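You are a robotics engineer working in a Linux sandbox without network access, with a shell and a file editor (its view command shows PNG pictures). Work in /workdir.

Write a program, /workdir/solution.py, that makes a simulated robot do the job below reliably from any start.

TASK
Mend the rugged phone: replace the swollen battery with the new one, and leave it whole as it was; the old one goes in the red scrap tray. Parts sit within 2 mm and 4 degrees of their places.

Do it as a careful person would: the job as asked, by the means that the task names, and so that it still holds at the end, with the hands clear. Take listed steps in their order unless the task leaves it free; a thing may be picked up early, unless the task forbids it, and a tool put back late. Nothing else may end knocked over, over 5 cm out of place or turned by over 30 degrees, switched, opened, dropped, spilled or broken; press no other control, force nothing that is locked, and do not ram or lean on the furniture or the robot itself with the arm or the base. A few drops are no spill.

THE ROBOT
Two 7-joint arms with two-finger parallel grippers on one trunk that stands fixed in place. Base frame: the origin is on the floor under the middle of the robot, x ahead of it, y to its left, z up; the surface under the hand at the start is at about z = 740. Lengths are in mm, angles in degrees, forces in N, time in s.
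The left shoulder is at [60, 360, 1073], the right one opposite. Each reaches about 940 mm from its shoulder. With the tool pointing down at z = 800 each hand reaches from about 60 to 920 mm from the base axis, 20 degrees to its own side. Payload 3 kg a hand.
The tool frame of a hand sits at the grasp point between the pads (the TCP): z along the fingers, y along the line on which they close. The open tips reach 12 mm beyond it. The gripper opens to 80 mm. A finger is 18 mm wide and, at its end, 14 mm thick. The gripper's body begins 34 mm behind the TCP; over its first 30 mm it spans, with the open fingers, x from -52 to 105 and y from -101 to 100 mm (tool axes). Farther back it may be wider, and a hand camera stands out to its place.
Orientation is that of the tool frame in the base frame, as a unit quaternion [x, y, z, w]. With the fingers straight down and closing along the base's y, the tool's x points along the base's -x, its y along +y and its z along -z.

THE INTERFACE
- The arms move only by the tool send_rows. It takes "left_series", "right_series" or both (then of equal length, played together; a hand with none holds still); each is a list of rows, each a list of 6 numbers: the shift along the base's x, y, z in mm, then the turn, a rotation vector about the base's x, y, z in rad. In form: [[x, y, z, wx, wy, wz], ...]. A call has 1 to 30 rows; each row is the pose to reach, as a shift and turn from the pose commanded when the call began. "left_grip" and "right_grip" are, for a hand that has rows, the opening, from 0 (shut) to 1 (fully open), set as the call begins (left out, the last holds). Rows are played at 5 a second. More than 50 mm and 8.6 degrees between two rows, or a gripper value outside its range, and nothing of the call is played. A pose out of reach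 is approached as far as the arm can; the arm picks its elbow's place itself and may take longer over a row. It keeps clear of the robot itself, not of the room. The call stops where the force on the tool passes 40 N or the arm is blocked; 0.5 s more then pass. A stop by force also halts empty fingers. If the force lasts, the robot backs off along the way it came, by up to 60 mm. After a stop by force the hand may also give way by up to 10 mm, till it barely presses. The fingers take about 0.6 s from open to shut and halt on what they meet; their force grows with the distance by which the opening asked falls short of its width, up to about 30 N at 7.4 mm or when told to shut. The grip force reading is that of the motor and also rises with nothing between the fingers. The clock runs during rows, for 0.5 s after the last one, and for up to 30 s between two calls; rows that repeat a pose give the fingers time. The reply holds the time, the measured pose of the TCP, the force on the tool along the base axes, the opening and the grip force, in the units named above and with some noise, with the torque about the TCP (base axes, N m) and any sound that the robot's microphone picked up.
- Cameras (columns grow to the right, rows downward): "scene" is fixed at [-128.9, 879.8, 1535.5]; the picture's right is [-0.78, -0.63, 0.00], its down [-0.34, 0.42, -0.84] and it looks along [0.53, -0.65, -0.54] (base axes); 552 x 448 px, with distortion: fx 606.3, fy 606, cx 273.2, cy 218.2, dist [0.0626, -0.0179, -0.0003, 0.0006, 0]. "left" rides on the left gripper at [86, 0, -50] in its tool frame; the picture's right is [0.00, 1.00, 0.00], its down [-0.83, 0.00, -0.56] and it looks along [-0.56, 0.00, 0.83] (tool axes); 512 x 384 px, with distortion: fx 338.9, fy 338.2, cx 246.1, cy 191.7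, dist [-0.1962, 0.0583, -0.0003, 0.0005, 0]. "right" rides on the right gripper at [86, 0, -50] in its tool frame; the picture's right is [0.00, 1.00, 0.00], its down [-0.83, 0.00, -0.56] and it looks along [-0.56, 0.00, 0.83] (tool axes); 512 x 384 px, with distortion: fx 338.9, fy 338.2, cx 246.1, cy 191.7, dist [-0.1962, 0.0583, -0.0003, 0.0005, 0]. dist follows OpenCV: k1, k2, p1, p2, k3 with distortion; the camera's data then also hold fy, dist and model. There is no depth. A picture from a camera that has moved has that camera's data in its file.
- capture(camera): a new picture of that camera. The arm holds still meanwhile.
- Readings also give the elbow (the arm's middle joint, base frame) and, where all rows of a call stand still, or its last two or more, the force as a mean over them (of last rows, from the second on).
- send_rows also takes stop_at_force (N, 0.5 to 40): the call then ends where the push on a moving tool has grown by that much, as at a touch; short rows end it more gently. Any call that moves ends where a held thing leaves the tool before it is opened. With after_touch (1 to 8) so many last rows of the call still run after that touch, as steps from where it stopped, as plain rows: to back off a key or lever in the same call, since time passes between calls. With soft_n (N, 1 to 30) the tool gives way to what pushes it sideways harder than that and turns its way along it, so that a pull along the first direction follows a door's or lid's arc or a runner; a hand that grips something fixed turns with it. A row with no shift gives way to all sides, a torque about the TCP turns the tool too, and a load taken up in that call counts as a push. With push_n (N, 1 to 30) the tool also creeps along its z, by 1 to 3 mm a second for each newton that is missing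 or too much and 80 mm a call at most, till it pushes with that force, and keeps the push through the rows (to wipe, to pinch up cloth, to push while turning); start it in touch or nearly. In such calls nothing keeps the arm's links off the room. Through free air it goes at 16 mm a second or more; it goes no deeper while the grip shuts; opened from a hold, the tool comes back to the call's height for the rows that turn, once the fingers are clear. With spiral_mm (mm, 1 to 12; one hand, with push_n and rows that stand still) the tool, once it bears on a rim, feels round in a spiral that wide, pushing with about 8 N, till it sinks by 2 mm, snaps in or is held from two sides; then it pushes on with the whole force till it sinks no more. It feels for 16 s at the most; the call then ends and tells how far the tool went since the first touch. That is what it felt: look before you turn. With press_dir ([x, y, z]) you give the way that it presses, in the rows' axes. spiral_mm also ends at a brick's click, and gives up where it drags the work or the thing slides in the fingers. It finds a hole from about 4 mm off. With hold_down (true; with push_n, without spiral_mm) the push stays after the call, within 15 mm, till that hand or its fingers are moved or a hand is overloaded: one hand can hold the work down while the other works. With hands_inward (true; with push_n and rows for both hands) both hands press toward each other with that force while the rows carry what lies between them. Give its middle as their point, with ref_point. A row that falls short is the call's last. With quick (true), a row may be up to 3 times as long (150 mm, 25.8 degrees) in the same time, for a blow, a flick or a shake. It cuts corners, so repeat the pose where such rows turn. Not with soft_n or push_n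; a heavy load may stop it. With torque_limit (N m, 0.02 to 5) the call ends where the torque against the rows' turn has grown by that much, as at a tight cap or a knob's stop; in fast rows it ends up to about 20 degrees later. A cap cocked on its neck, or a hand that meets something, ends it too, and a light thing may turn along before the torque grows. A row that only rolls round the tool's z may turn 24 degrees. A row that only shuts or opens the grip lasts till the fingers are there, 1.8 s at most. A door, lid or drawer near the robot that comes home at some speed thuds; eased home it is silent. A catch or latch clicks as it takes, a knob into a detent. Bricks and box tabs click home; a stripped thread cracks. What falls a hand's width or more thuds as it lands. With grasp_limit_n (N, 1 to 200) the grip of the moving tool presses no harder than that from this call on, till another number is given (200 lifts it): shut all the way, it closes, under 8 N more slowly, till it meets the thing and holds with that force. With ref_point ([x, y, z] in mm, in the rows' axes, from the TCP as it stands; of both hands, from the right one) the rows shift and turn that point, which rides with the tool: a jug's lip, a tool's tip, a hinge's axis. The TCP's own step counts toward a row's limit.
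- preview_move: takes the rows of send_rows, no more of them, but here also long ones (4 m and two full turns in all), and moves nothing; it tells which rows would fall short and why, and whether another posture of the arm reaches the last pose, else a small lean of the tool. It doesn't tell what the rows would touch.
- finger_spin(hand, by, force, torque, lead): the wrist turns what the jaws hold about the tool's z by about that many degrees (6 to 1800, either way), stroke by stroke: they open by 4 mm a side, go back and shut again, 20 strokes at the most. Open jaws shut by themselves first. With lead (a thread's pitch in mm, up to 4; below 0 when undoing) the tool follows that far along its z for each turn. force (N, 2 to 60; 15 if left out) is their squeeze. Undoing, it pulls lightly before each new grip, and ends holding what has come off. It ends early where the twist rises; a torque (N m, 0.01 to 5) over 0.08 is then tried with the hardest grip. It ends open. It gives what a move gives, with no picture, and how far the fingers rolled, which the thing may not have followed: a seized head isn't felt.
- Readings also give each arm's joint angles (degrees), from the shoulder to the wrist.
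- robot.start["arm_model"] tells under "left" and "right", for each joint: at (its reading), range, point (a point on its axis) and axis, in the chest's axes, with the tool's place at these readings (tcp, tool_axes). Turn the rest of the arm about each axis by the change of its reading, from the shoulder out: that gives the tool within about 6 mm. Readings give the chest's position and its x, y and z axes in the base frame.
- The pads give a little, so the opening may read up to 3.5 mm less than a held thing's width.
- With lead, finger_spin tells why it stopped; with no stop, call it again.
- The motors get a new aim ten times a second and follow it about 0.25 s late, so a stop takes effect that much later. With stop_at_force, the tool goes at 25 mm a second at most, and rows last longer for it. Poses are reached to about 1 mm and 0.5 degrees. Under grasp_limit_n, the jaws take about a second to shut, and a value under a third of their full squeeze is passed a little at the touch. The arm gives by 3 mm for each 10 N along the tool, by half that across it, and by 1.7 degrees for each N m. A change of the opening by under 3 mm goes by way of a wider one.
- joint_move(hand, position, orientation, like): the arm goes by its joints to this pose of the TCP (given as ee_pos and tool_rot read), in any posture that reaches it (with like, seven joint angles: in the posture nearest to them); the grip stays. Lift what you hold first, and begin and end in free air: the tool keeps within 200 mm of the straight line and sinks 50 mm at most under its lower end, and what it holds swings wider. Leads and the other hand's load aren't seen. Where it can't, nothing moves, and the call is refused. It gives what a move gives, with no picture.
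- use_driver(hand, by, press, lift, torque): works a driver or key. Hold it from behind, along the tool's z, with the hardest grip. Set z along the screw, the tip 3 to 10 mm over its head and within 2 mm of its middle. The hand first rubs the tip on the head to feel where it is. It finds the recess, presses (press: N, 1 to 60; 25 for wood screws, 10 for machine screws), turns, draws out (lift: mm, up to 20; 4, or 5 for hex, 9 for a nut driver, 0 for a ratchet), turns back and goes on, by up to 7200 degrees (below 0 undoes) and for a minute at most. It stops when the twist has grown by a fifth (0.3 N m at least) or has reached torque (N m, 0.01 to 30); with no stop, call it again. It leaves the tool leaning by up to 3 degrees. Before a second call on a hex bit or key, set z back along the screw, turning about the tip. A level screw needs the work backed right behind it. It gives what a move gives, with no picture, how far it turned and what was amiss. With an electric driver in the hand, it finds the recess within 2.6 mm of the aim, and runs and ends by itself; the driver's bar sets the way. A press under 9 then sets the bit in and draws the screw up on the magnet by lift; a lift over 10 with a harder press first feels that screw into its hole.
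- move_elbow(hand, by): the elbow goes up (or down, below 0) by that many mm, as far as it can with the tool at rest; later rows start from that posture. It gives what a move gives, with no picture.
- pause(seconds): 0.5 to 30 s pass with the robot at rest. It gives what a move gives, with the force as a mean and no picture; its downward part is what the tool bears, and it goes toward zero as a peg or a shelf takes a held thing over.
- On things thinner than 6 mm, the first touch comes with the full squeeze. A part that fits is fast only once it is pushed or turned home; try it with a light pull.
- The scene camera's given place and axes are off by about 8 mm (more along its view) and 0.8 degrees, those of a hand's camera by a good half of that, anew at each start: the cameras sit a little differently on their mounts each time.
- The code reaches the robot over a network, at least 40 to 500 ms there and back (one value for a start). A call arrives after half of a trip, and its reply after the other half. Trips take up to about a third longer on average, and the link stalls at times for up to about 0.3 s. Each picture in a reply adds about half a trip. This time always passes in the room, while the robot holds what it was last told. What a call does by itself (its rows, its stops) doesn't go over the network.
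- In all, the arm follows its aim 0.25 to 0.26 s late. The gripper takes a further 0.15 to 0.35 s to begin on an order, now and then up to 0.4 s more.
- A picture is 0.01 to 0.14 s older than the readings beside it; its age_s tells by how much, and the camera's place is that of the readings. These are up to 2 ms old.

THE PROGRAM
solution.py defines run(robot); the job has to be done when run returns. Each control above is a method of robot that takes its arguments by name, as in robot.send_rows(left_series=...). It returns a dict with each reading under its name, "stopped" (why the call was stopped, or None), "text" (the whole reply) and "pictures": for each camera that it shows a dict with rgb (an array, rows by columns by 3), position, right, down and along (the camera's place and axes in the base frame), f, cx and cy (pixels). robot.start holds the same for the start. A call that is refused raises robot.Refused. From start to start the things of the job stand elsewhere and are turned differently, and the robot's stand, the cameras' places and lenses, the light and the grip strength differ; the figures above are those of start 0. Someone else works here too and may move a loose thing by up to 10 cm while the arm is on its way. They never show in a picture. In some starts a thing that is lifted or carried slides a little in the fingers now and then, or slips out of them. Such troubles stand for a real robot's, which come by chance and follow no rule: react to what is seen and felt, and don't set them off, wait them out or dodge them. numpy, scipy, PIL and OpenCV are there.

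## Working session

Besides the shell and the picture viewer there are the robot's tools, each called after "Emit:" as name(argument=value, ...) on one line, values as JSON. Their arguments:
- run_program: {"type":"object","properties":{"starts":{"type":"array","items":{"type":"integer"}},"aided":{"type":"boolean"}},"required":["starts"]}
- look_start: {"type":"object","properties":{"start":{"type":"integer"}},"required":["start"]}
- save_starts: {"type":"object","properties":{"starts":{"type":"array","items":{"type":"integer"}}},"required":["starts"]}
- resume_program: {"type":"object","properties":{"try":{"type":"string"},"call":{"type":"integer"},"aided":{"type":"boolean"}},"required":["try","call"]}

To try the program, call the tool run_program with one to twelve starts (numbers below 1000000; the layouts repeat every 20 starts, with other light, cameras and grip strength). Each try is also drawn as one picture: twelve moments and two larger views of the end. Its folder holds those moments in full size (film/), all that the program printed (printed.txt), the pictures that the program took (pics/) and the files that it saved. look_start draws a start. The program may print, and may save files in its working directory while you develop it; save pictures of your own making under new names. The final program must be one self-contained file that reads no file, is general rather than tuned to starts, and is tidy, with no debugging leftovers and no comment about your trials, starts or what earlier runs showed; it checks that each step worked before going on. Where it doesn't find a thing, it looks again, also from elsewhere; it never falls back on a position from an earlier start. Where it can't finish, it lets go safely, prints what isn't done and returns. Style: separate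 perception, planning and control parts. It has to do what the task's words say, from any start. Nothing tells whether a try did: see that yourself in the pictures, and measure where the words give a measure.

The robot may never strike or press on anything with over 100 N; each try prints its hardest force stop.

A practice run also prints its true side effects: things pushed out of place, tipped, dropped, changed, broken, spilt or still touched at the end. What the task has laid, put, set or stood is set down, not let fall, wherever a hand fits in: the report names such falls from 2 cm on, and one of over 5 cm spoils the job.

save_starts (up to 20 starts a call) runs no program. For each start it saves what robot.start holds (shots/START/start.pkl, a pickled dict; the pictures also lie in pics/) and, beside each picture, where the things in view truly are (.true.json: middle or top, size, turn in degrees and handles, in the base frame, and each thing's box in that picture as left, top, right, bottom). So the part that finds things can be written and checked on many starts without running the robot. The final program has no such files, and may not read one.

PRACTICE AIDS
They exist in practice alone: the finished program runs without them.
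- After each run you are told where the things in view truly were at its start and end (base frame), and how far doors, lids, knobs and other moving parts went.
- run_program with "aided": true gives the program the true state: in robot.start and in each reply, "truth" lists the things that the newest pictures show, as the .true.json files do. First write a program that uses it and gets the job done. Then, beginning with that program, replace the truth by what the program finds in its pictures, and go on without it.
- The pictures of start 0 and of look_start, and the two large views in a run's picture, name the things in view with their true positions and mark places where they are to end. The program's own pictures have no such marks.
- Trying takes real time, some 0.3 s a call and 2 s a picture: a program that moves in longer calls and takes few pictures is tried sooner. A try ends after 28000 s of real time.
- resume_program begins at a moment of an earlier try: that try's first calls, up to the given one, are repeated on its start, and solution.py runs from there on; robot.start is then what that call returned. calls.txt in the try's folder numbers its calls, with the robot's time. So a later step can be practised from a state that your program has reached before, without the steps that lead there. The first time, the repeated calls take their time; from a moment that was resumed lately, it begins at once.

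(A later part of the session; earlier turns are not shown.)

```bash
        for place, weight in ((pose, 6), (bound_for, 2)):
            if place is not None:
                cost += weight * max(0.0, 1.8 - hand_clearance(scene, part, place @ hold, opening))
        best = min(best, (cost, hold, opening), key=lambda option: option[0])
    return best[1:]


def plan_seating(scene, side, part, hold):
    """The part's pose in the phone if this hold can put it there, else None."""
    seats = [scene.poses[PHONE]] + [scene.poses[PHONE] @ HALF_TURN] * part.symmetric
    for seat in seats:
        tool = seat @ hold
        if (within_wrist(side, heading_of(tool)) and abs(wrapped(heading_of(tool) - scene.poses[PHONE].yaw)) < 20
                and np.linalg.norm(hold.p[:2]) < 12 and Pose(rotation=tool.r * DOWN.inv()).tilt < 8
                and hand_clearance(scene, part, tool, span_of(part, hold) + 4) > 0.3):
            return seat
    return None


def plan_parking(scene, side, part, hold):
    """A pose on the bare mat, near the phone and in line with it, with room for the fingers."""
    phone, others = scene.poses[PHONE], obstacles(scene, part)
    taken = [footprint(thing, scene.poses[thing]) for thing in (PHONE, TRAY, *scene.loose) if thing is not part]
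    length, width, _ = part.size
    underside = np.array([(x, y, 0) for x in np.linspace(-length / 2 - 5, length / 2 + 5, 16)
                          for y in np.linspace(-width / 2 - 5, width / 2 + 5, 10)])
    fingers = np.vstack([grip.apply(hand_points(span_of(part, grip) + 8)) for grip in (hold, plain_hold(part))])
    outward = 1 if side == "left" else -1
    offsets = sorted(itertools.product(range(-110, 111, 10), range(-180, 181, 10)),
                     key=lambda d: abs(d[1]) + 0.5 * d[0] - 0.1 * outward * d[1])
    turns = sorted(range(-180, 180, 15), key=lambda t: min(abs(t), 181 - abs(t)) if part.symmetric else abs(t))
    turns = [turn for turn in turns if within_wrist(side, heading_of(Pose.level(0, 0, 0, phone.yaw + turn) @ hold))]
    for margin, turn, offset in itertools.product((10, 4), turns[:4], offsets):
        pose = Pose.level(*(phone.p[:2] + offset), scene.mat, phone.yaw + turn)
        if (not any(overlap(footprint(part, pose, margin), other) for other in taken)
                and scene.bare_mat(pose.apply(underside)) and clearance(pose.apply(fingers), others) > 0.6 * margin):
            return pose
    return None


def plan_scrapping(scene, side, hold):
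    """The old battery's pose in the middle of the tray, the fingers closing along the tray's longer side."""
    tray = scene.poses[TRAY]
    yaw = easy_heading(side, tray.yaw) - heading_of(hold)
    middle = Pose.level(*tray.p[:2], tray.p[2] + TRAY_FLOOR, yaw)
    return middle @ Pose(-0.5 * hold.p * (1, 1, 0))
E
cat > src/e_control.py <<'E'


# ---------------------------------------------------------------- control

class Mishap(Exception):
    """A step didn't work; the hand backs off and the job is planned anew."""


class Arm:
    """One arm with its camera. All moves start from the measured pose."""

    def __init__(self, robot, side):
        self.robot, self.side, self.reading = robot, side, robot.start
        self.mount = np.zeros(6)
        self.catches = COVER.catch
        self.camera = self.pose.inverse() @ given_camera(robot.start["pictures"][side])
        self.pictures_taken = 1

    @property
    def pose(self):
        return Pose(self.reading[f"{self.side}_ee_pos"], Rotation.from_quat(self.reading[f"{self.side}_tool_rot"]))

    @property
    def opening(self):
        return self.reading[f"{self.side}_grip_width"]

    @property
    def touched(self):
        """Whether the last call ended against something."""
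        reason = self.reading["stopped"] or ""
        return bool(reason) and "left the tool" not in reason

    def listen(self, reply):
        """Counts the phone's catches that hold: each snaps as it takes and pops as it lets go."""
        for line in reply["text"].splitlines():
            if line.startswith("heard"):
                self.catches = int(np.clip(self.catches + line.count("snap") - line.count("pop"), 0, COVER.catch))

    def play(self, rows, opening=None, **options):
        rows = [[float(value) for value in row] + [0.0] * (6 - len(row)) for row in rows]
        if opening is not None:
            options[f"{self.side}_grip"] = float(np.clip(opening / 80, 0, 1))
        self.reading = self.robot.send_rows(**{f"{self.side}_series": rows}, **options)
        self.listen(self.reading)

    def stay(self, rows, opening=None, **options):
        self.play([(0, 0, 0)] * rows, opening, **options)

    def move_by(self, shift, stride, rest=0, **options):
        count = int(np.clip(np.ceil(np.linalg.norm(shift) / stride), 1, 30 - rest))
        self.play([np.multiply(shift, min(k / count, 1)) for k in range(1, count + 1 + rest)], **options)

    def step_toward(self, goal, stride=40.0, rest=1, gain=1.0, **options):
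        """One call along the straight way to the goal, the wrist turning through its middle range."""
        start = self.pose
        shift = (goal.p - start.p) * (gain, gain, 1)
        turn = heading_of(goal) - heading_of(start)
        lean = (Rotation.from_euler("z", -turn, degrees=True) * goal.r * start.r.inv()).as_rotvec()
        count = int(np.ceil(max(np.linalg.norm(shift) / stride, (abs(turn) + np.degrees(np.linalg.norm(lean))) / 8, 1)))
        shares = np.minimum(np.arange(1, count + 1 + rest) / count, 1)[:20]
        self.play([np.r_[share * shift, (Rotation.from_euler("z", share * turn, degrees=True)
                                         * Rotation.from_rotvec(share * lean)).as_rotvec()] for share in shares], **options)

    def move_to(self, goal, stride=40.0, **options):
        """Goes to a pose in free air."""
        for _ in range(6):
            self.step_toward(goal, stride, **options)
            if self.touched:
                raise Mishap("the hand met something on its way")
            gap = self.pose.step_to(goal)
            if np.linalg.norm(gap[:3]) < 4.5 and np.linalg.norm(gap[3:]) < 2:
                return
        raise Mishap("the arm doesn't reach the place")

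    def rise_to(self, height, stride=15.0):
        for _ in range(2):
            if self.pose.p[2] < height - 3:
                self.move_by((0, 0, height - self.pose.p[2]), stride)

    def aim_at(self, target, distance, heading, pitch):
        """Sets the camera at this distance from a target, looking at it."""
        camera = hand_pose((0, 0, 0), heading, pitch) @ self.camera
        self.move_to(hand_pose(target - camera.apply([0, 0, distance]), heading, pitch), opening=80)

    def look(self, holding=False):
        """A picture, and the tool's pose as it was taken. A held part's edges show before the fingers."""
        reply = self.robot.capture(camera=self.side)
        self.listen(reply)
        picture = reply["pictures"][self.side]
        self.pictures_taken += 1
        drift = self.camera.step_to(self.pose.inverse() @ given_camera(picture))
        self.camera = self.camera.nudged(drift / min(self.pictures_taken, 12))
        tool = given_camera(picture) @ self.camera.inverse()
        return View(picture, self.mount, [] if holding else finger_solids(tool, self.opening)), tool

    def weight(self):
        """The mean downward pull on the tool."""
        self.stay(10)
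        return -self.reading.get(f"{self.side}_mean force", self.reading[f"{self.side}_force"])[2]


class Repair:
    """The job: one hand does all the work, the other stands aside."""

    def __init__(self, robot):
        self.robot, self.scene = robot, Scene()
        self.arm = self.held = self.hold = None
        self.misfits = {part: 0 for part in MENDED}

    # -- looking

    def find_board(self):
        """Finds the repair board, and gives the work to the arm on its side."""
        centre, board = np.array([550, 0, TABLE_HEIGHT]), None
        arms = {side: Arm(self.robot, side) for side in HEADINGS}
        views = itertools.chain([View(self.robot.start["pictures"]["scene"])], self.sweep(arms))
        for view in views:
            board = next(iter(likely_poses(view, BOARD, centre, 600, 1)), None)
            if board is not None:
                break
        if board is None:
            raise Mishap("the repair board is nowhere to be seen")
        self.scene.poses[BOARD] = board
        self.arm = arms.pop("left" if board.p[1] > 0 else "right")
        (side, idle), = arms.items()
        idle.move_to(hand_pose((380, board.p[1] + (430 if side == "left" else -430), 1150), 0))

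    @staticmethod
    def sweep(arms):
        for y, (side, arm) in itertools.product((250, 150), arms.items()):
            arm.move_to(hand_pose((500, y if side == "left" else -y, 1180), 0, 20))
            yield arm.look()[0]

    def overviews(self):
        """Pictures of the whole board: first from above its middle, then from elsewhere."""
        board = self.scene.poses[BOARD].p + (0, 0, BOARD.size[2])
        self.arm.rise_to(board[2] + 110)
        for x, y, distance in ((0, 0, 440), (-40, 110, 330), (-40, -110, 330), (50, 0, 330)):
            self.arm.aim_at(board + (x, y, 0), distance, 0, 20)
            yield self.arm.look()[0]

    def survey(self):
        missing = [PHONE, TRAY] + self.scene.loose
        for view in self.overviews():
            missing = self.scene.survey(view, missing)
            if not missing:
                return
        raise Mishap("not to be seen: " + ", ".join(thing.name for thing in missing))

    def calibrate_camera(self):
        """Finds the phone, and from several pictures of it how the hand's camera really sits."""
        scene, arm = self.scene, self.arm
        inward = 1 if arm.side == "left" else -1
        for overview in self.overviews():
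            deck = scene.poses[BOARD].p + (0, 0, BOARD.size[2] + DECK_OVER_MAT)
            rough = best_sighting(overview, CLOSED_PHONE, likely_poses(overview, CLOSED_PHONE, deck, 250))
            if rough.quality < 0.4:
                continue
            views = []
            for heading, pitch, distance in ((0, 22, 190), (45, 0, 170), (0, -15, 170), (-80, 0, 160), (0, 0, 165)):
                arm.aim_at(rough.pose.apply([15.6, 0, 14]), distance, heading * inward, pitch)
                views.append(arm.look()[0])
            guesses = likely_poses(views[0], CLOSED_PHONE, rough.pose.p, 80, 1)
            near = best_sighting(views[0], CLOSED_PHONE, guesses, (20, 20, 20, 1, 1, 20))
            mount, phone = calibrate(views, CLOSED_PHONE, Pose.level(*near.pose.p[:2], deck[2], near.pose.yaw))
            if phone.quality > 0.75:
                arm.mount, scene.poses[PHONE] = mount, phone.pose
                return
        raise Mishap("the phone is nowhere to be seen")

    def take_stock(self):
        scene = self.scene
        scene.first_overview = view = next(self.overviews())
        guesses = likely_poses(view, BOARD, np.r_[scene.poses[BOARD].p[:2], scene.mat - BOARD.size[2]], 300, 1)
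        board = best_sighting(view, BOARD, guesses)
        if board.quality > 0.4:
            scene.poses[BOARD] = board.pose
        if scene.survey(view, [TRAY, NEW_BATTERY]):
            self.survey()
        scene.rests = Pose.level(*scene.poses[NEW_BATTERY].p[:2], scene.mat + RESTS_OVER_MAT,
                                 scene.poses[NEW_BATTERY].yaw)

    def inspect(self, thing):
        """Looks at a thing from close above until its pose is known exactly; returns the picture."""
        scene, arm = self.scene, self.arm
        for attempt in range(5):
            known = scene.pose(thing)
            heading = easy_heading(arm.side, known.yaw)
            ahead = 0 if thing is PHONE or thing in scene.inside else -5
            above = Pose.level(*known.p, heading).apply([ahead, 0, 125 if thing is TRAY else 90])
            arm.rise_to(scene.mat + 80)
            arm.move_to(hand_pose(above, heading), opening=80)
            view = arm.look()[0]
            pose = scene.examine([view], thing)
            if pose is None:
                if attempt > 0 and thing in scene.loose:
                    scene.decoys.append((thing, known.p))
                self.survey()
            elif np.linalg.norm(pose.p - known.p) < 20 and abs(wrapped(2 * (pose.yaw - known.yaw))) < 40:
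                return view
        raise Mishap(f"the {thing.name} can't be made out")

    # -- gripping and carrying

    def check_hold(self, see=True):
        """Makes sure that the part is still in the fingers, and sees how it sits there now."""
        part, arm = self.held, self.arm
        self.scene.poses[part] = arm.pose @ self.hold.inverse()
        if abs(arm.opening - span_of(part, self.hold)) > 4.5:
            self.held = None
            raise Mishap(f"the {part.name} is not in the fingers")
        if see:
            view, tool = arm.look(holding=True)
            self.hold = hold_in(view, part, tool, self.hold) or self.hold
            return view

    def pick(self, part, bound_for=None):
        scene, arm = self.scene, self.arm
        for _ in range(4):
            view = self.inspect(part)
            pose = scene.pose(part) if part not in scene.inside else scene.poses.get(part, scene.pose(part))
            pose = scene.poses[PHONE] if scene.model(part) is CLOSED_PHONE else pose
            hold, opening = plan_grip(scene, arm.side, part, pose, bound_for)
            arm.move_to(pose @ hold @ Pose((0, 0, -part.depth - 12)), opening=opening)
            again = scene.examine([view, arm.look()[0]], part)
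            if again is not None and np.abs(pose.step_to(again)).max() < 3:
                break
        else:
            raise Mishap(f"the {part.name} doesn't stay in its place")
        grip = again @ hold
        arm.step_toward(grip, stride=4, rest=0, gain=0.7, stop_at_force=4)
        if (grip.inverse() @ arm.pose).p[2] < -2.5:
            if arm.touched:
                raise Mishap(f"the fingers met something beside the {part.name}")
            arm.step_toward(grip, stride=2, rest=0, gain=0.7, stop_at_force=4)
        reached = again.inverse() @ arm.pose
        arm.stay(5, opening=0)
        self.held, self.hold = part, Pose(reached.p - hold.r.apply([0, 1, 0]) * (reached.p @ hold.r.apply([0, 1, 0])), hold.r)
        if part in scene.inside:
            scene.inside.remove(part)
        self.check_hold(see=False)
        if part.catch and np.linalg.norm(again.p - scene.poses[PHONE].p) < 4:
            self.loosen(part)
        self.lift()

    def loosen(self, part):
        """Frees a snapped-on part by a slight twist while lifting, so that the phone stays in its holder."""
        arm = self.arm
        seated = arm.pose
        for angle in np.radians([1.3, -1.9, 2.4, -2.9, 3.3]):
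            arm.play([(0, 0, up, 0, 0, share * angle)
                      for up, share in [(0.4, 0.5), (0.9, 1), (1.5, 1), (2.3, 0.5)] + [(3, 0)] * 3])
            arm.move_by((0, 0, max(0.5, seated.p[2] + 3.5 - arm.pose.p[2])), 2, rest=1)
            self.check_hold(see=False)
            if arm.catches < part.catch:
                return
            arm.step_toward(seated, stride=1.5, rest=0, stop_at_force=2)
        arm.move_by((0, 0, 6), 2)
        if arm.weight() > 1.1:
            arm.step_toward(seated, stride=1.5, rest=0, stop_at_force=2)
            self.release()
            raise Mishap(f"the {part.name} doesn't come off")
        arm.catches = part.catch - 1

    def lift(self):
        """Raises the part till its lowest corner clears all on the mat, however it slides in the fingers."""
        length, width, _ = self.held.size
        corners = [(x * length / 2, y * width / 2, 0) for x in (-1, 1) for y in (-1, 1)]
        for attempt in range(4):
            lowest = (self.arm.pose @ self.hold.inverse()).apply(corners)[:, 2].min()
            lacking = self.scene.poses[PHONE].p[2] + CARRY_OVER_DECK - lowest
            if attempt > 0 and lacking < 3:
                return
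            self.arm.move_by((0, 0, max(lacking, 3)), 8, rest=1)
            self.check_hold()

    def carry(self, place):
        """Brings the part over a place, level and feeling for anything in its way; returns a picture from there."""
        height = max(self.scene.poses[PHONE].p[2] + CARRY_OVER_DECK, (self.arm.pose @ self.hold.inverse()).p[2] - 3)
        goal = place.shifted(z=height - place.p[2]) @ self.hold
        for _ in range(6):
            self.arm.step_toward(goal, stride=12, stop_at_force=4)
            touched = self.arm.touched
            self.check_hold(see=False)
            if touched:
                self.check_hold()
                self.lift()
                goal = goal.shifted(z=max(4.0, self.arm.pose.p[2] - goal.p[2]))
            elif np.abs(self.arm.pose.step_to(goal)).max() < 4.5:
                return self.check_hold()
        raise Mishap(f"the way of the {self.held.name} is blocked")

    def lower(self, level):
        """Lowers the part till it rests on something, at that level or higher."""
        arm = self.arm
        for _ in range(3):
            foot = (arm.pose @ self.hold.inverse()).p[2]
            arm.move_by((0, 0, min(level - foot, 0) - 5), 4, stop_at_force=2)
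            touched = arm.touched
            self.check_hold(see=False)
            if touched:
                return

    def release(self):
        arm = self.arm
        arm.stay(4, opening=span_of(self.held, self.hold) + 8)
        self.held = None
        arm.move_by(arm.pose.r.apply([0, 0, -25]), 12)

    # -- the steps

    def lay_aside(self):
        part = self.held
        place = plan_parking(self.scene, self.arm.side, part, self.hold)
        if place is None:
            raise Mishap(f"there is no room for the {part.name}")
        self.carry(place)
        self.lower(place.p[2])
        self.release()
        self.scene.poses[part] = Pose.level(*self.scene.poses[part].p[:2], place.p[2], self.scene.poses[part].yaw)
        self.inspect(part)

    def park(self, part):
        self.pick(part)
        self.lay_aside()

    def scrap(self, part):
        scene = self.scene
        self.inspect(TRAY)
        self.pick(part)
        for _ in range(3):
            known, place = scene.poses[TRAY], plan_scrapping(scene, self.arm.side, self.hold)
            view = self.carry(place)
            view.hide([(self.arm.pose @ self.hold.inverse()).apply(corners_of(part))]
                      + finger_solids(self.arm.pose, self.arm.opening))
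            tray = best_sighting(view, TRAY, [known] + likely_poses(view, TRAY, known.p, 150, 1))
            if tray.quality < 0.4:
                break
            scene.poses[TRAY] = tray.pose
            if np.linalg.norm(tray.pose.p - known.p) < 4 and abs(wrapped(2 * (tray.pose.yaw - known.yaw))) < 10:
                self.lower(place.p[2])
                self.release()
                self.inspect(part)
                return
        raise Mishap("the scrap tray is not where it was")

    def fit(self, part):
        scene, arm = self.scene, self.arm
        self.inspect(PHONE)
        self.pick(part, bound_for=scene.poses[PHONE])
        seat = plan_seating(scene, arm.side, part, self.hold)
        if seat is not None:
            self.carry(seat)
            seat = plan_seating(scene, arm.side, part, self.hold)
        if seat is None:
            self.lay_aside()
            return
        self.insert(seat)
        self.press_home()
        self.release()
        scene.poses[part] = seat
        view = self.inspect(PHONE)
        if sits_home(view, part, scene.poses[PHONE]) and arm.catches >= part.catch:
            scene.inside.append(part)
            return
        self.misfits[part] += 1
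        if scene.inside and (self.misfits[part] % 2 == 0 or arm.catches < scene.inside[-1].catch):
            scene.poses[scene.inside.pop()] = scene.poses[PHONE]
        raise Mishap(f"the {part.name} didn't go home")

    def insert(self, seat):
        """Lowers the part into its seat; where it lands on a rim, it feels round for the way in."""
        arm = self.arm
        short_of_head = -1.5 if self.held is COVER else 0
        for _ in range(3):
            arm.move_to(seat @ Pose((short_of_head, 0, 11)) @ self.hold, stride=4)
            self.check_hold()
            for height in (7, 5.5):
                arm.step_toward(seat @ Pose((0, 0, height)) @ self.hold, stride=1.5, gain=0.7, stop_at_force=3)
                if arm.touched:
                    break
            self.lower_into(seat)
            if self.height_over(seat) > 2:
                self.check_hold()
            if self.height_over(seat) > 2:
                arm.stay(6, push_n=8, spiral_mm=3)
                self.check_hold()
            if self.height_over(seat) < 2.2:
                return
            arm.move_by((0, 0, 6), 3)
        self.lift()
        raise Mishap(f"the {self.held.name} doesn't find its seat")

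    def lower_into(self, seat):
        self.arm.move_by((0, 0, -max(self.height_over(seat), 0) - 4), 1.5, stop_at_force=2)
        self.check_hold(see=False)

    def height_over(self, seat):
        return (self.arm.pose @ self.hold.inverse()).p[2] - seat.p[2]

    def press_home(self):
        """Pushes steadily, giving way to the sides, till the catch has taken and the part is right down."""
        part, arm = self.held, self.arm
        for force in (16, 24) if part.catch else (5,):
            arm.stay(9, push_n=force, soft_n=1)
            if arm.catches >= part.catch:
                break
        arm.stay(4, push_n=2, soft_n=1)
        self.check_hold(see=False)

    # -- the whole job

    def put_down_safely(self):
        """Lays down what the hand holds, on a free spot or else where it is, and raises the hand."""
        if self.held is not None:
            try:
                self.lift()
                self.lay_aside()
            except Mishap:
                if self.held is not None:
                    self.lower(self.scene.mat - BOARD.size[2])
                    self.release()
        self.arm.rise_to(self.scene.poses[BOARD].p[2] + 120)

    def verify(self):
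        """A last look at the tray and the phone; what is amiss goes back on the list."""
        self.inspect(OLD_BATTERY)
        self.inspect(TRAY)
        self.inspect(PHONE)
        if self.arm.catches < COVER.catch:
            self.scene.poses[self.scene.inside.pop()] = self.scene.poses[PHONE]

    def work(self):
        self.find_board()
        self.calibrate_camera()
        self.take_stock()
        actions = {"park": self.park, "scrap": self.scrap, "fit": self.fit}
        mishaps, in_doubt = 0, False
        for _ in range(40):
            try:
                if in_doubt:
                    self.put_down_safely()
                    self.survey()
                    in_doubt = False
                if next_step(self.scene) is None:
                    self.verify()
                step = next_step(self.scene)
                if step is None:
                    return
                actions[step[0]](step[1])
            except (Mishap, self.robot.Refused) as mishap:
                print(f"Trying again: {mishap}.")
                mishaps, in_doubt = mishaps + 1, True
                if mishaps > 14:
                    break
        raise Mishap("too much went wrong")

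    def undone(self):
        scene = self.scene
        left = [f"fit the {part.name}" for count, part in enumerate(MENDED, 1) if scene.inside[:count] != MENDED[:count]]
        if OLD_BATTERY in scene.inside or not in_tray(scene, OLD_BATTERY):
            left.insert(0, "put the swollen battery in the scrap tray")
        return left


def run(robot):
    repair = Repair(robot)
    try:
        repair.work()
        print("The phone is mended and closed; the swollen battery lies in the scrap tray.")
    except (Mishap, robot.Refused) as mishap:
        print(f"Stopped: {mishap}. Still to do: {'; '.join(repair.undone()) or 'a last check'}.")
    finally:
        if repair.arm is not None:
            with contextlib.suppress(Mishap, robot.Refused):
                repair.put_down_safely()
E
python - <<'E'
s=open('/workdir/src/a_geometry.py').read()
s='''"""Replaces the rugged phone's swollen battery.

One hand lifts off the back cover and the seal lid and lays them on the mat, puts the swollen battery in the
scrap tray, seats the new battery, and snaps lid and cover on again. Poses come from fitting the things' known
edges to the hand camera's pictures; the catches are followed by their sounds. After any mishap the hand looks
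over the board and the next step is planned from what it sees.
"""
import contextlib
'''+s
open('/workdir/src/a_geometry.py','w').write(s)
s=open('/workdir/src/c_perception.py').read()
s=s.replace('''        self.hidden = hidden
        self._paints = {}
        self.remount(mount)

    def remount(self, mount):
        self.camera = self.given.nudged(mount)
        self.clear = np.zeros(self.rgb.shape[:2], np.float32)
        self.clear[2:-2, 2:-2] = 1
        for solid in self.hidden:
''','''        self._paints = {}
        self.hidden = hidden
        self.remount(mount)

    def remount(self, mount):
        self.camera = self.given.nudged(mount)
        self.hide(self.hidden)

    def hide(self, solids):
        self.hidden = solids
        self.clear = np.zeros(self.rgb.shape[:2], np.float32)
        self.clear[2:-2, 2:-2] = 1
        for solid in solids:
''')
s=s.replace('''def finger_solids(''','''def corners_of(part):
    length, width, height = part.size
    return [(x * length / 2, y * width / 2, z) for x in (-1, 1) for y in (-1, 1) for z in (0, height)]


def finger_solids(''')
open('/workdir/src/c_perception.py','w').write(s)
s=open('/workdir/src/e_control.py').read()
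s=s.replace('''        length, width, _ = self.held.size
        corners = [(x * length / 2, y * width / 2, 0) for x in (-1, 1) for y in (-1, 1)]
''','').replace(".apply(corners)[:, 2]",".apply(corners_of(self.held))[:, 2]")
open('/workdir/src/e_control.py','w').write(s)
E
cat > src/trace.txt <<'E'


# ---- development trace
import inspect as _inspect, pickle as _pickle, time as _time, traceback as _tb
_LOG=[]; _SHOTS=[]; _EV=[]
def _f(a,n=1): return '['+' '.join(f'{x:.{n}f}' for x in np.ravel(a))+']'
def _where(): return '/'.join(f.function for f in reversed(_inspect.stack(0)) if f.function in vars(Repair) and f.function not in ('work','check_hold'))
def _ps(p): return 'None' if p is None else f'{_f(p.p)} yaw {p.yaw:.1f} tilt {p.tilt:.1f}'
_play,_look,_examine,_hold_in,_sits,_survey,_next,_grip,_cal=Arm.play,Arm.look,Scene.examine,hold_in,sits_home,Scene.survey,next_step,plan_grip,calibrate
def _p(self,rows,opening=None,**o):
    _play(self,rows,opening,**o); r=self.reading; h=self.side
    ex=[x[:70] for x in r['text'].split('\n') if not x.startswith(('time_s','left','right','chest'))]
    e=(self.pose.r*DOWN.inv()).as_euler('xyz',degrees=True)
    if 'spiral_mm' in o: _EV.append('spiral')
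    _LOG.append(f"{r['time_s']:.1f} {_where()} {o or ''} d={_f(rows[-1][:3])} -> {_f(self.pose.p)} {_f(e)} F{_f(r.get(h+'_mean force',r[h+'_force']))} w={self.opening} c={self.catches} {ex or ''}")
def _l(self,holding=False):
    v,t=_look(self,holding); pic=dict(v.picture); pic['rgb']=cv2.imencode('.png',pic['rgb'])[1]
    _SHOTS.append(dict(tag=_where(),pic=pic,mount=self.mount,holding=holding,tool=(t.p,t.r.as_quat()),opening=self.opening)); _LOG.append(f'   PIC {len(_SHOTS)-1} {_where()} c={self.catches}'); return v,t
def _e(self,views,thing):
    p=_examine(self,views,thing); _LOG.append(f'   examine {thing.name} {_ps(p)} q={judged(views[-1:],self.model(thing),p).quality if p else 0:.2f}'); return p
def hold_in(view,part,tool,expected):
    h=_hold_in(view,part,tool,expected)
    d=None if h is None else (tool@expected.inverse()).step_to(tool@h.inverse())
    if h is None or np.abs(d).max()>2: _EV.append(f'slid {part.name[:4]} {"?" if h is None else _f(d[[0,2,4]])}')
    _LOG.append(f'   hold {part.name} '+('None' if h is None else f'change {_f(d)} part {_ps(tool@h.inverse())} q={judged([view],part,tool@h.inverse()).quality:.2f}')); return h
def sits_home(view,part,phone):
    ok=_sits(view,part,phone); s=best_fit([view],part,phone,(4,4,2,2,2,4)); _LOG.append(f'   sits {part.name} {ok} {_f(phone.step_to(s.pose))} q={s.quality:.2f}'); return ok
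def _s(self,view,things):
    m=_survey(self,view,things); _LOG.append('   survey '+'; '.join(f'{t.name} {"MISSING" if t in m else _ps(self.poses[t])}' for t in things)); return m
def next_step(scene):
    s=_next(scene); t=f'STEP {s and (s[0],s[1].name)}'
    if _LOG[-1]!=t: _LOG.append(t)
    return s
def plan_grip(scene,side,part,pose,bound_for=None):
    h,o=_grip(scene,side,part,pose,bound_for); _LOG.append(f'   grip {part.name} {_f(h.p)} head {heading_of(h):.0f} open {o} clear {hand_clearance(scene,part,pose@h,o):.1f}'); return h,o
def calibrate(views,thing,guess):
    m,s=_cal(views,thing,guess); _LOG.append(f'   mount {_f(m,2)} phone {_ps(s.pose)} q={s.quality:.2f}'); return m,s
Arm.play,Arm.look,Scene.examine,Scene.survey=_p,_l,_e,_s
_print=print
def print(t): _LOG.append('PRINT '+t); _EV.append(t.replace('Trying again: ','!').replace('The phone is mended and closed; the swollen battery lies in the scrap tray.','OK'))
_run=run
def run(robot):
    t=_time.process_time()
    try: _run(robot)
    except Exception: _print(_tb.format_exc()[-900:])
    open('log.txt','w').write('\n'.join(_LOG)); _pickle.dump(_SHOTS,open('shots.pkl','wb'))
    _print(' | '.join(_EV),f'cpu {_time.process_time()-t:.0f}')
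E
cat > build.sh <<'E'
#!/bin/sh
cd /workdir; cat src/[a-e]_*.py > solution.py
if [ "$1" = dev ]; then cat src/trace.txt >> solution.py; fi
python -m pyflakes solution.py 2>/dev/null | grep -v redefinition; python -c "import solution"
E
chmod +x build.sh; ./build.sh dev
```

```text
(no output)
```

Emit:
run_program(starts=[40])

```text
start 40: the program ran to its end; ended at 222 s after 153 calls; force stops 0; side effects: none; picture: runs/018_start40/film.png
truly, at the start (base frame, mm): new battery middle [403.0, 195.0, 762.0], turned -90.0 degrees; phone back cover middle [467.0, 75.0, 771.0], turned -90.0 degrees; scrap red top [401.0, -60.0, 753.0], turned -90.0 degrees; rugged phone middle [483.0, 75.0, 766.0], turned -90.0 degrees; rugged phone leaflet middle [794.0, 95.0, 873.0], turned -97.0 degrees; phone repair board middle [473.0, 75.0, 750.0], turned -90.0 degrees; red scrap tray middle [401.0, -60.0, 760.0], turned -90.0 degrees; red staff t-shirt middle [402.0, 581.0, 782.0]
truly, at the end (base frame, mm): phone back cover middle [467.0, 76.0, 771.0], turned -90.0 degrees; swollen battery middle [403.0, -59.0, 758.0], turned -90.0 degrees; scrap red top [401.0, -59.0, 753.0], turned -90.0 degrees; rugged phone middle [483.0, 76.0, 766.0], turned -90.0 degrees; phone repair board middle [473.0, 76.0, 750.0], turned -90.0 degrees; red scrap tray middle [401.0, -59.0, 760.0], turned -90.0 degrees; rugged phone leaflet middle [794.0, 95.0, 873.0], turned -97.0 degrees
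spiral | OK cpu 16
```

```bash
cd /workdir && ls && wc -l src/* && cat build.sh && ls runs | tail -5 && cat src/trace.txt
```

```text
aided1.py
aided2.py
aided3.py
avg.py
avg2.py
ba0.py
build.sh
cal.py
cstat.py
dev.py
exp1.py
exp10.py
exp11.py
exp2.py
exp3.py
exp4.py
exp5.py
exp6.py
exp7.py
exp8.py
exp9.py
geo0.py
head2.py
lib0.py
mkexp.py
mont.py
my
ort0.py
pics
resid.py
runs
sheet.py
shots
solution.py
src
start0
t1.py
t2.py
t3.py
t4.py
t5.py
wall.py
   75 src/a_geometry.py
  115 src/b_models.py
  405 src/c_perception.py
  187 src/d_planning.py
  474 src/e_control.py
   47 src/trace.txt
 1303 total
#!/bin/sh
cd /workdir; cat src/[a-e]_*.py > solution.py
if [ "$1" = dev ]; then cat src/trace.txt >> solution.py; fi
python -m pyflakes solution.py 2>/dev/null | grep -v redefinition; python -c "import solution"
015_start4
015_start9
016_start9
017_start9
018_start40


# ---- development trace
import inspect as _inspect, pickle as _pickle, time as _time, traceback as _tb
_LOG=[]; _SHOTS=[]; _EV=[]
def _f(a,n=1): return '['+' '.join(f'{x:.{n}f}' for x in np.ravel(a))+']'
def _where(): return '/'.join(f.function for f in reversed(_inspect.stack(0)) if f.function in vars(Repair) and f.function not in ('work','check_hold'))
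def _ps(p): return 'None' if p is None else f'{_f(p.p)} yaw {p.yaw:.1f} tilt {p.tilt:.1f}'
_play,_look,_examine,_hold_in,_sits,_survey,_next,_grip,_cal=Arm.play,Arm.look,Scene.examine,hold_in,sits_home,Scene.survey,next_step,plan_grip,calibrate
def _p(self,rows,opening=None,**o):
    _play(self,rows,opening,**o); r=self.reading; h=self.side
    ex=[x[:70] for x in r['text'].split('\n') if not x.startswith(('time_s','left','right','chest'))]
    e=(self.pose.r*DOWN.inv()).as_euler('xyz',degrees=True)
    if 'spiral_mm' in o: _EV.append('spiral')
    _LOG.append(f"{r['time_s']:.1f} {_where()} {o or ''} d={_f(rows[-1][:3])} -> {_f(self.pose.p)} {_f(e)} F{_f(r.get(h+'_mean force',r[h+'_force']))} w={self.opening} c={self.catches} {ex or ''}")
def _l(self,holding=False):
    v,t=_look(self,holding); pic=dict(v.picture); pic['rgb']=cv2.imencode('.png',pic['rgb'])[1]
    _SHOTS.append(dict(tag=_where(),pic=pic,mount=self.mount,holding=holding,tool=(t.p,t.r.as_quat()),opening=self.opening)); _LOG.append(f'   PIC {len(_SHOTS)-1} {_where()} c={self.catches}'); return v,t
def _e(self,views,thing):
    p=_examine(self,views,thing); _LOG.append(f'   examine {thing.name} {_ps(p)} q={judged(views[-1:],self.model(thing),p).quality if p else 0:.2f}'); return p
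def hold_in(view,part,tool,expected):
    h=_hold_in(view,part,tool,expected)
    d=None if h is None else (tool@expected.inverse()).step_to(tool@h.inverse())
    if h is None or np.abs(d).max()>2: _EV.append(f'slid {part.name[:4]} {"?" if h is None else _f(d[[0,2,4]])}')
    _LOG.append(f'   hold {part.name} '+('None' if h is None else f'change {_f(d)} part {_ps(tool@h.inverse())} q={judged([view],part,tool@h.inverse()).quality:.2f}')); return h
def sits_home(view,part,phone):
    ok=_sits(view,part,phone); s=best_fit([view],part,phone,(4,4,2,2,2,4)); _LOG.append(f'   sits {part.name} {ok} {_f(phone.step_to(s.pose))} q={s.quality:.2f}'); return ok
def _s(self,view,things):
    m=_survey(self,view,things); _LOG.append('   survey '+'; '.join(f'{t.name} {"MISSING" if t in m else _ps(self.poses[t])}' for t in things)); return m
def next_step(scene):
    s=_next(scene); t=f'STEP {s and (s[0],s[1].name)}'
    if _LOG[-1]!=t: _LOG.append(t)
    return s
def plan_grip(scene,side,part,pose,bound_for=None):
    h,o=_grip(scene,side,part,pose,bound_for); _LOG.append(f'   grip {part.name} {_f(h.p)} head {heading_of(h):.0f} open {o} clear {hand_clearance(scene,part,pose@h,o):.1f}'); return h,o
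def calibrate(views,thing,guess):
    m,s=_cal(views,thing,guess); _LOG.append(f'   mount {_f(m,2)} phone {_ps(s.pose)} q={s.quality:.2f}'); return m,s
Arm.play,Arm.look,Scene.examine,Scene.survey=_p,_l,_e,_s
_print=print
def print(t): _LOG.append('PRINT '+t); _EV.append(t.replace('Trying again: ','!').replace('The phone is mended and closed; the swollen battery lies in the scrap tray.','OK'))
_run=run
def run(robot):
    t=_time.process_time()
    try: _run(robot)
    except Exception: _print(_tb.format_exc()[-900:])
    open('log.txt','w').write('\n'.join(_LOG)); _pickle.dump(_SHOTS,open('shots.pkl','wb'))
    _print(' | '.join(_EV),f'cpu {_time.process_time()-t:.0f}')
```

```bash
cd /workdir && cat src/a_geometry.py src/b_models.py
```

```text
"""Replaces the rugged phone's swollen battery.

One hand lifts off the back cover and the seal lid and lays them on the mat, puts the swollen battery in the
scrap tray, seats the new battery, and snaps lid and cover on again. Poses come from fitting the things' known
edges to the hand camera's pictures; the catches are followed by their sounds. After any mishap the hand looks
over the board and the next step is planned from what it sees.
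"""
import contextlib
import itertools
from dataclasses import dataclass

import cv2
import numpy as np
from scipy.spatial.transform import Rotation


# ---------------------------------------------------------------- geometry

class Pose:
    """A rigid placement: position in mm and a rotation."""

    def __init__(self, position=(0, 0, 0), rotation=None):
        self.p = np.array(position, float)
        self.r = Rotation.identity() if rotation is None else rotation

    @staticmethod
    def level(x, y, z, yaw=0.0):
        return Pose((x, y, z), Rotation.from_euler("z", yaw, degrees=True))

    def __matmul__(self, other):
        return Pose(self.apply(other.p), self.r * other.r)

    def apply(self, points):
        return np.asarray(points, float) @ self.r.as_matrix().T + self.p

    def inverse(self):
        back = self.r.inv()
        return Pose(-back.apply(self.p), back)

    def shifted(self, x=0.0, y=0.0, z=0.0):
        """Moved along the base axes."""
        return Pose(self.p + (x, y, z), self.r)

    def nudged(self, step):
        """Moved by [x, y, z, rx, ry, rz] (mm, degrees) in its own axes."""
        return self @ Pose(step[:3], Rotation.from_rotvec(np.radians(step[3:])))

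    def step_to(self, other):
        """The nudge that leads from this pose to the other."""
        change = self.inverse() @ other
        return np.r_[change.p, np.degrees(change.r.as_rotvec())]

    @property
    def yaw(self):
        ahead = self.r.apply([1, 0, 0])
        return float(np.degrees(np.arctan2(ahead[1], ahead[0])))

    @property
    def tilt(self):
        return float(np.degrees(np.arccos(np.clip(self.r.as_matrix()[2, 2], -1, 1))))


HALF_TURN = Pose.level(0, 0, 0, 180)


def wrapped(angle):
    return (angle + 180) % 360 - 180


def unit(vectors):
    return vectors / np.maximum(np.linalg.norm(vectors, axis=-1, keepdims=True), 1e-9)


def ramp(values, low, high):
    return np.clip((values - low) / (high - low), 0, 1)


# ---------------------------------------------------------------- what the things look like
# A thing's frame lies in the middle of its underside, x along its length. The phone's frame is the
# seat on its deck where battery, lid and cover belong, x toward its camera head.

TOP, FOOT, LIGHT, DARK = range(4)


def outline(x0, x1, y0, y1, radii=(0, 0), spacing=2.0, sides="nsew", margin=0.6):
    """Points and inward normals round a rectangle; radii round its -x and +x corners."""
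    points, inward = [], []

    def line(a, b, normal):
        length = np.hypot(b[0] - a[0], b[1] - a[1])
        count = max(1, int(length / spacing))
        for share in (margin + (np.arange(count) + 0.5) / count * (length - 2 * margin)) / length:
            points.append(np.add(a, share * np.subtract(b, a)))
            inward.append(normal)

    near, far = radii
    if "w" in sides:
        line((x0, y0 + near), (x0, y1 - near), (1, 0))
    if "e" in sides:
        line((x1, y0 + far), (x1, y1 - far), (-1, 0))
    if "s" in sides:
        line((x0 + near, y0), (x1 - far, y0), (0, 1))
    if "n" in sides:
        line((x0 + near, y1), (x1 - far, y1), (0, -1))
    for end, x, radius, sign in (("w", x0, near, -1), ("e", x1, far, 1)):
        if end in sides and radius > 4:
            for (y, side), angle in itertools.product(((y0, -1), (y1, 1)), np.radians([11, 34, 56, 79])):
                out = np.array([sign * np.cos(angle), side * np.sin(angle)])
                points.append((x - sign * radius, y - side * radius) + radius * out)
                inward.append(-out)
    return np.array(points, float), np.array(inward, float)


def circle(x, y, radius):
    angles = np.linspace(0, 2 * np.pi, int(4 * radius), endpoint=False)
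    out = np.c_[np.cos(angles), np.sin(angles)]
    return (x, y) + radius * out, -out


def edges(kind, z, curve):
    """Rows of [x, y, z, inward x, inward y, kind]: a body's top or foot rim, or a light or dark mark."""
    points, inward = curve
    return np.c_[points, np.full(len(points), z), inward, np.full(len(points), kind)]


def body(height, curve):
    return np.vstack([edges(TOP, height, curve), edges(FOOT, 0, curve)])


def patches(kind, z, boxes, **how):
    return np.vstack([edges(kind, z, outline(*box, margin=0.2, **how)) for box in boxes])


RIBS = patches(DARK, 14, [(x - 1.2, x + 1.2, -18.2, 18.2) for x in -35.25 + 5.53 * np.arange(8)], spacing=6)
HEAD_MARKS = np.vstack([
    edges(LIGHT, 14, circle(70.6, -16.4, 3.6)), edges(DARK, 14, circle(69.8, 0, 5.95)),
    patches(DARK, 14, [(x - 0.85, x + 0.85, 12, 21.8) for x in 62.75 + 3.4 * np.arange(5)], spacing=3, sides="we")])
LETTERS = np.vstack([
    patches(DARK, 12, [(-18.9, -16.7, 9.4, 10.5), (-21, -16.7, 0, 1.05), (-13, -8.6, 6.6, 7.75)],
            spacing=1, sides="ns"),
    patches(DARK, 12, [(-22.35, -21.35, -1.8, -0.2), (-22.35, -21.35, 5.2, 8), (-17.4, -16.45, 5.2, 8),
                       (-13.1, -12.15, -3.6, -0.8), (-8.25, -7.25, -3.6, -0.8), (-8.25, -7.25, 8.1, 10.6)],
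            spacing=1.2, sides="we")])
CELL = np.vstack([edges(TOP, 9, outline(-29.2, 22.2, -18, 18, (2, 0))),
                  patches(LIGHT, 9, [(23.9, 29.9, y - 1.8, y + 1.8) for y in (-5, 0, 5)], spacing=1.8, sides="wns"),
                  patches(LIGHT, 9, [(-25.6, -17.85, -13.85, 13.85)])])


@dataclass(eq=False)
class Thing:
    """`depth`: how far the fingers best reach down its sides. `catch`: catches that hold once it is snapped on."""
    name: str
    paint: str
    size: tuple
    edges: np.ndarray
    symmetric: bool = False
    depth: float = 0.0
    catch: int = 0


COVER = Thing("back cover", "olive", (103, 58, 14), np.vstack([body(14, outline(-51.5, 51.5, -29, 29, (9, 0))), RIBS]),
              depth=12, catch=2)
LID = Thing("seal lid", "orange", (68, 46, 12),
            np.vstack([body(12, outline(-34.1, 34.1, -23, 23, (3, 3))), LETTERS, LETTERS * (-1, -1, 1, -1, -1, 1)]),
            symmetric=True, depth=10, catch=1)
NEW_BATTERY = Thing("new battery", "green", (58, 36, 9), CELL, depth=6.5)
OLD_BATTERY = Thing("swollen battery", "pale", (58, 36, 9), CELL, depth=6.5)
TRAY = Thing("scrap tray", "red", (84, 100, 22), edges(TOP, 21.5, outline(-42, 42, -50, 50, (8.5, 8.5), 3)),
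             symmetric=True)
BOARD = Thing("repair board", "blue", (280, 400, 9), edges(TOP, 9, outline(-140, 140, -200, 200, (8, 8), 10)),
              symmetric=True)
PHONE = Thing("phone", "olive", (136, 58, 14),
              np.vstack([body(14, outline(52.4, 83.6, -29, 29, (0, 9))), HEAD_MARKS,
                         edges(DARK, 0, outline(-38, 45, -28.6, 28.6, sides="ns"))]))
CLOSED_PHONE = Thing("closed phone", "olive", (136, 58, 14),
                     np.vstack([body(14, outline(-51.5, 83.6, -29, 29, (9, 9))), RIBS, HEAD_MARKS]))

PARTS = (COVER, LID, OLD_BATTERY, NEW_BATTERY)
MENDED = [NEW_BATTERY, LID, COVER]

# Solid blocks as (x0, x1, y0, y1, z0, z1): the phone in its holder, and the tray's floor and walls.
PHONE_BLOCKS = [(-63, 94, -40, 40, -15, -11), (-62, -40, -36, 36, -11, -3), (71, 93, -36, 36, -11, -3),
                (-52.4, 83.6, -29, 29, -11, 0), (52.4, 83.6, -29, 29, 0, 14),
                (-31.5, -12.5, -20.6, 20.6, 0, 4), (14.3, 32, -20.6, 20.6, 0, 4)]
TRAY_BLOCKS = [(-42, 42, -50, 50, 0, 4), (-42, -39, -50, 50, 0, 22), (39, 42, -50, 50, 0, 22),
               (-42, 42, -50, -47, 0, 22), (-42, 42, 47, 50, 0, 22)]
TABLE_HEIGHT = 740.0
DECK_OVER_MAT = 15.0
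RESTS_OVER_MAT = 8.0
TRAY_FLOOR = 4.0
```

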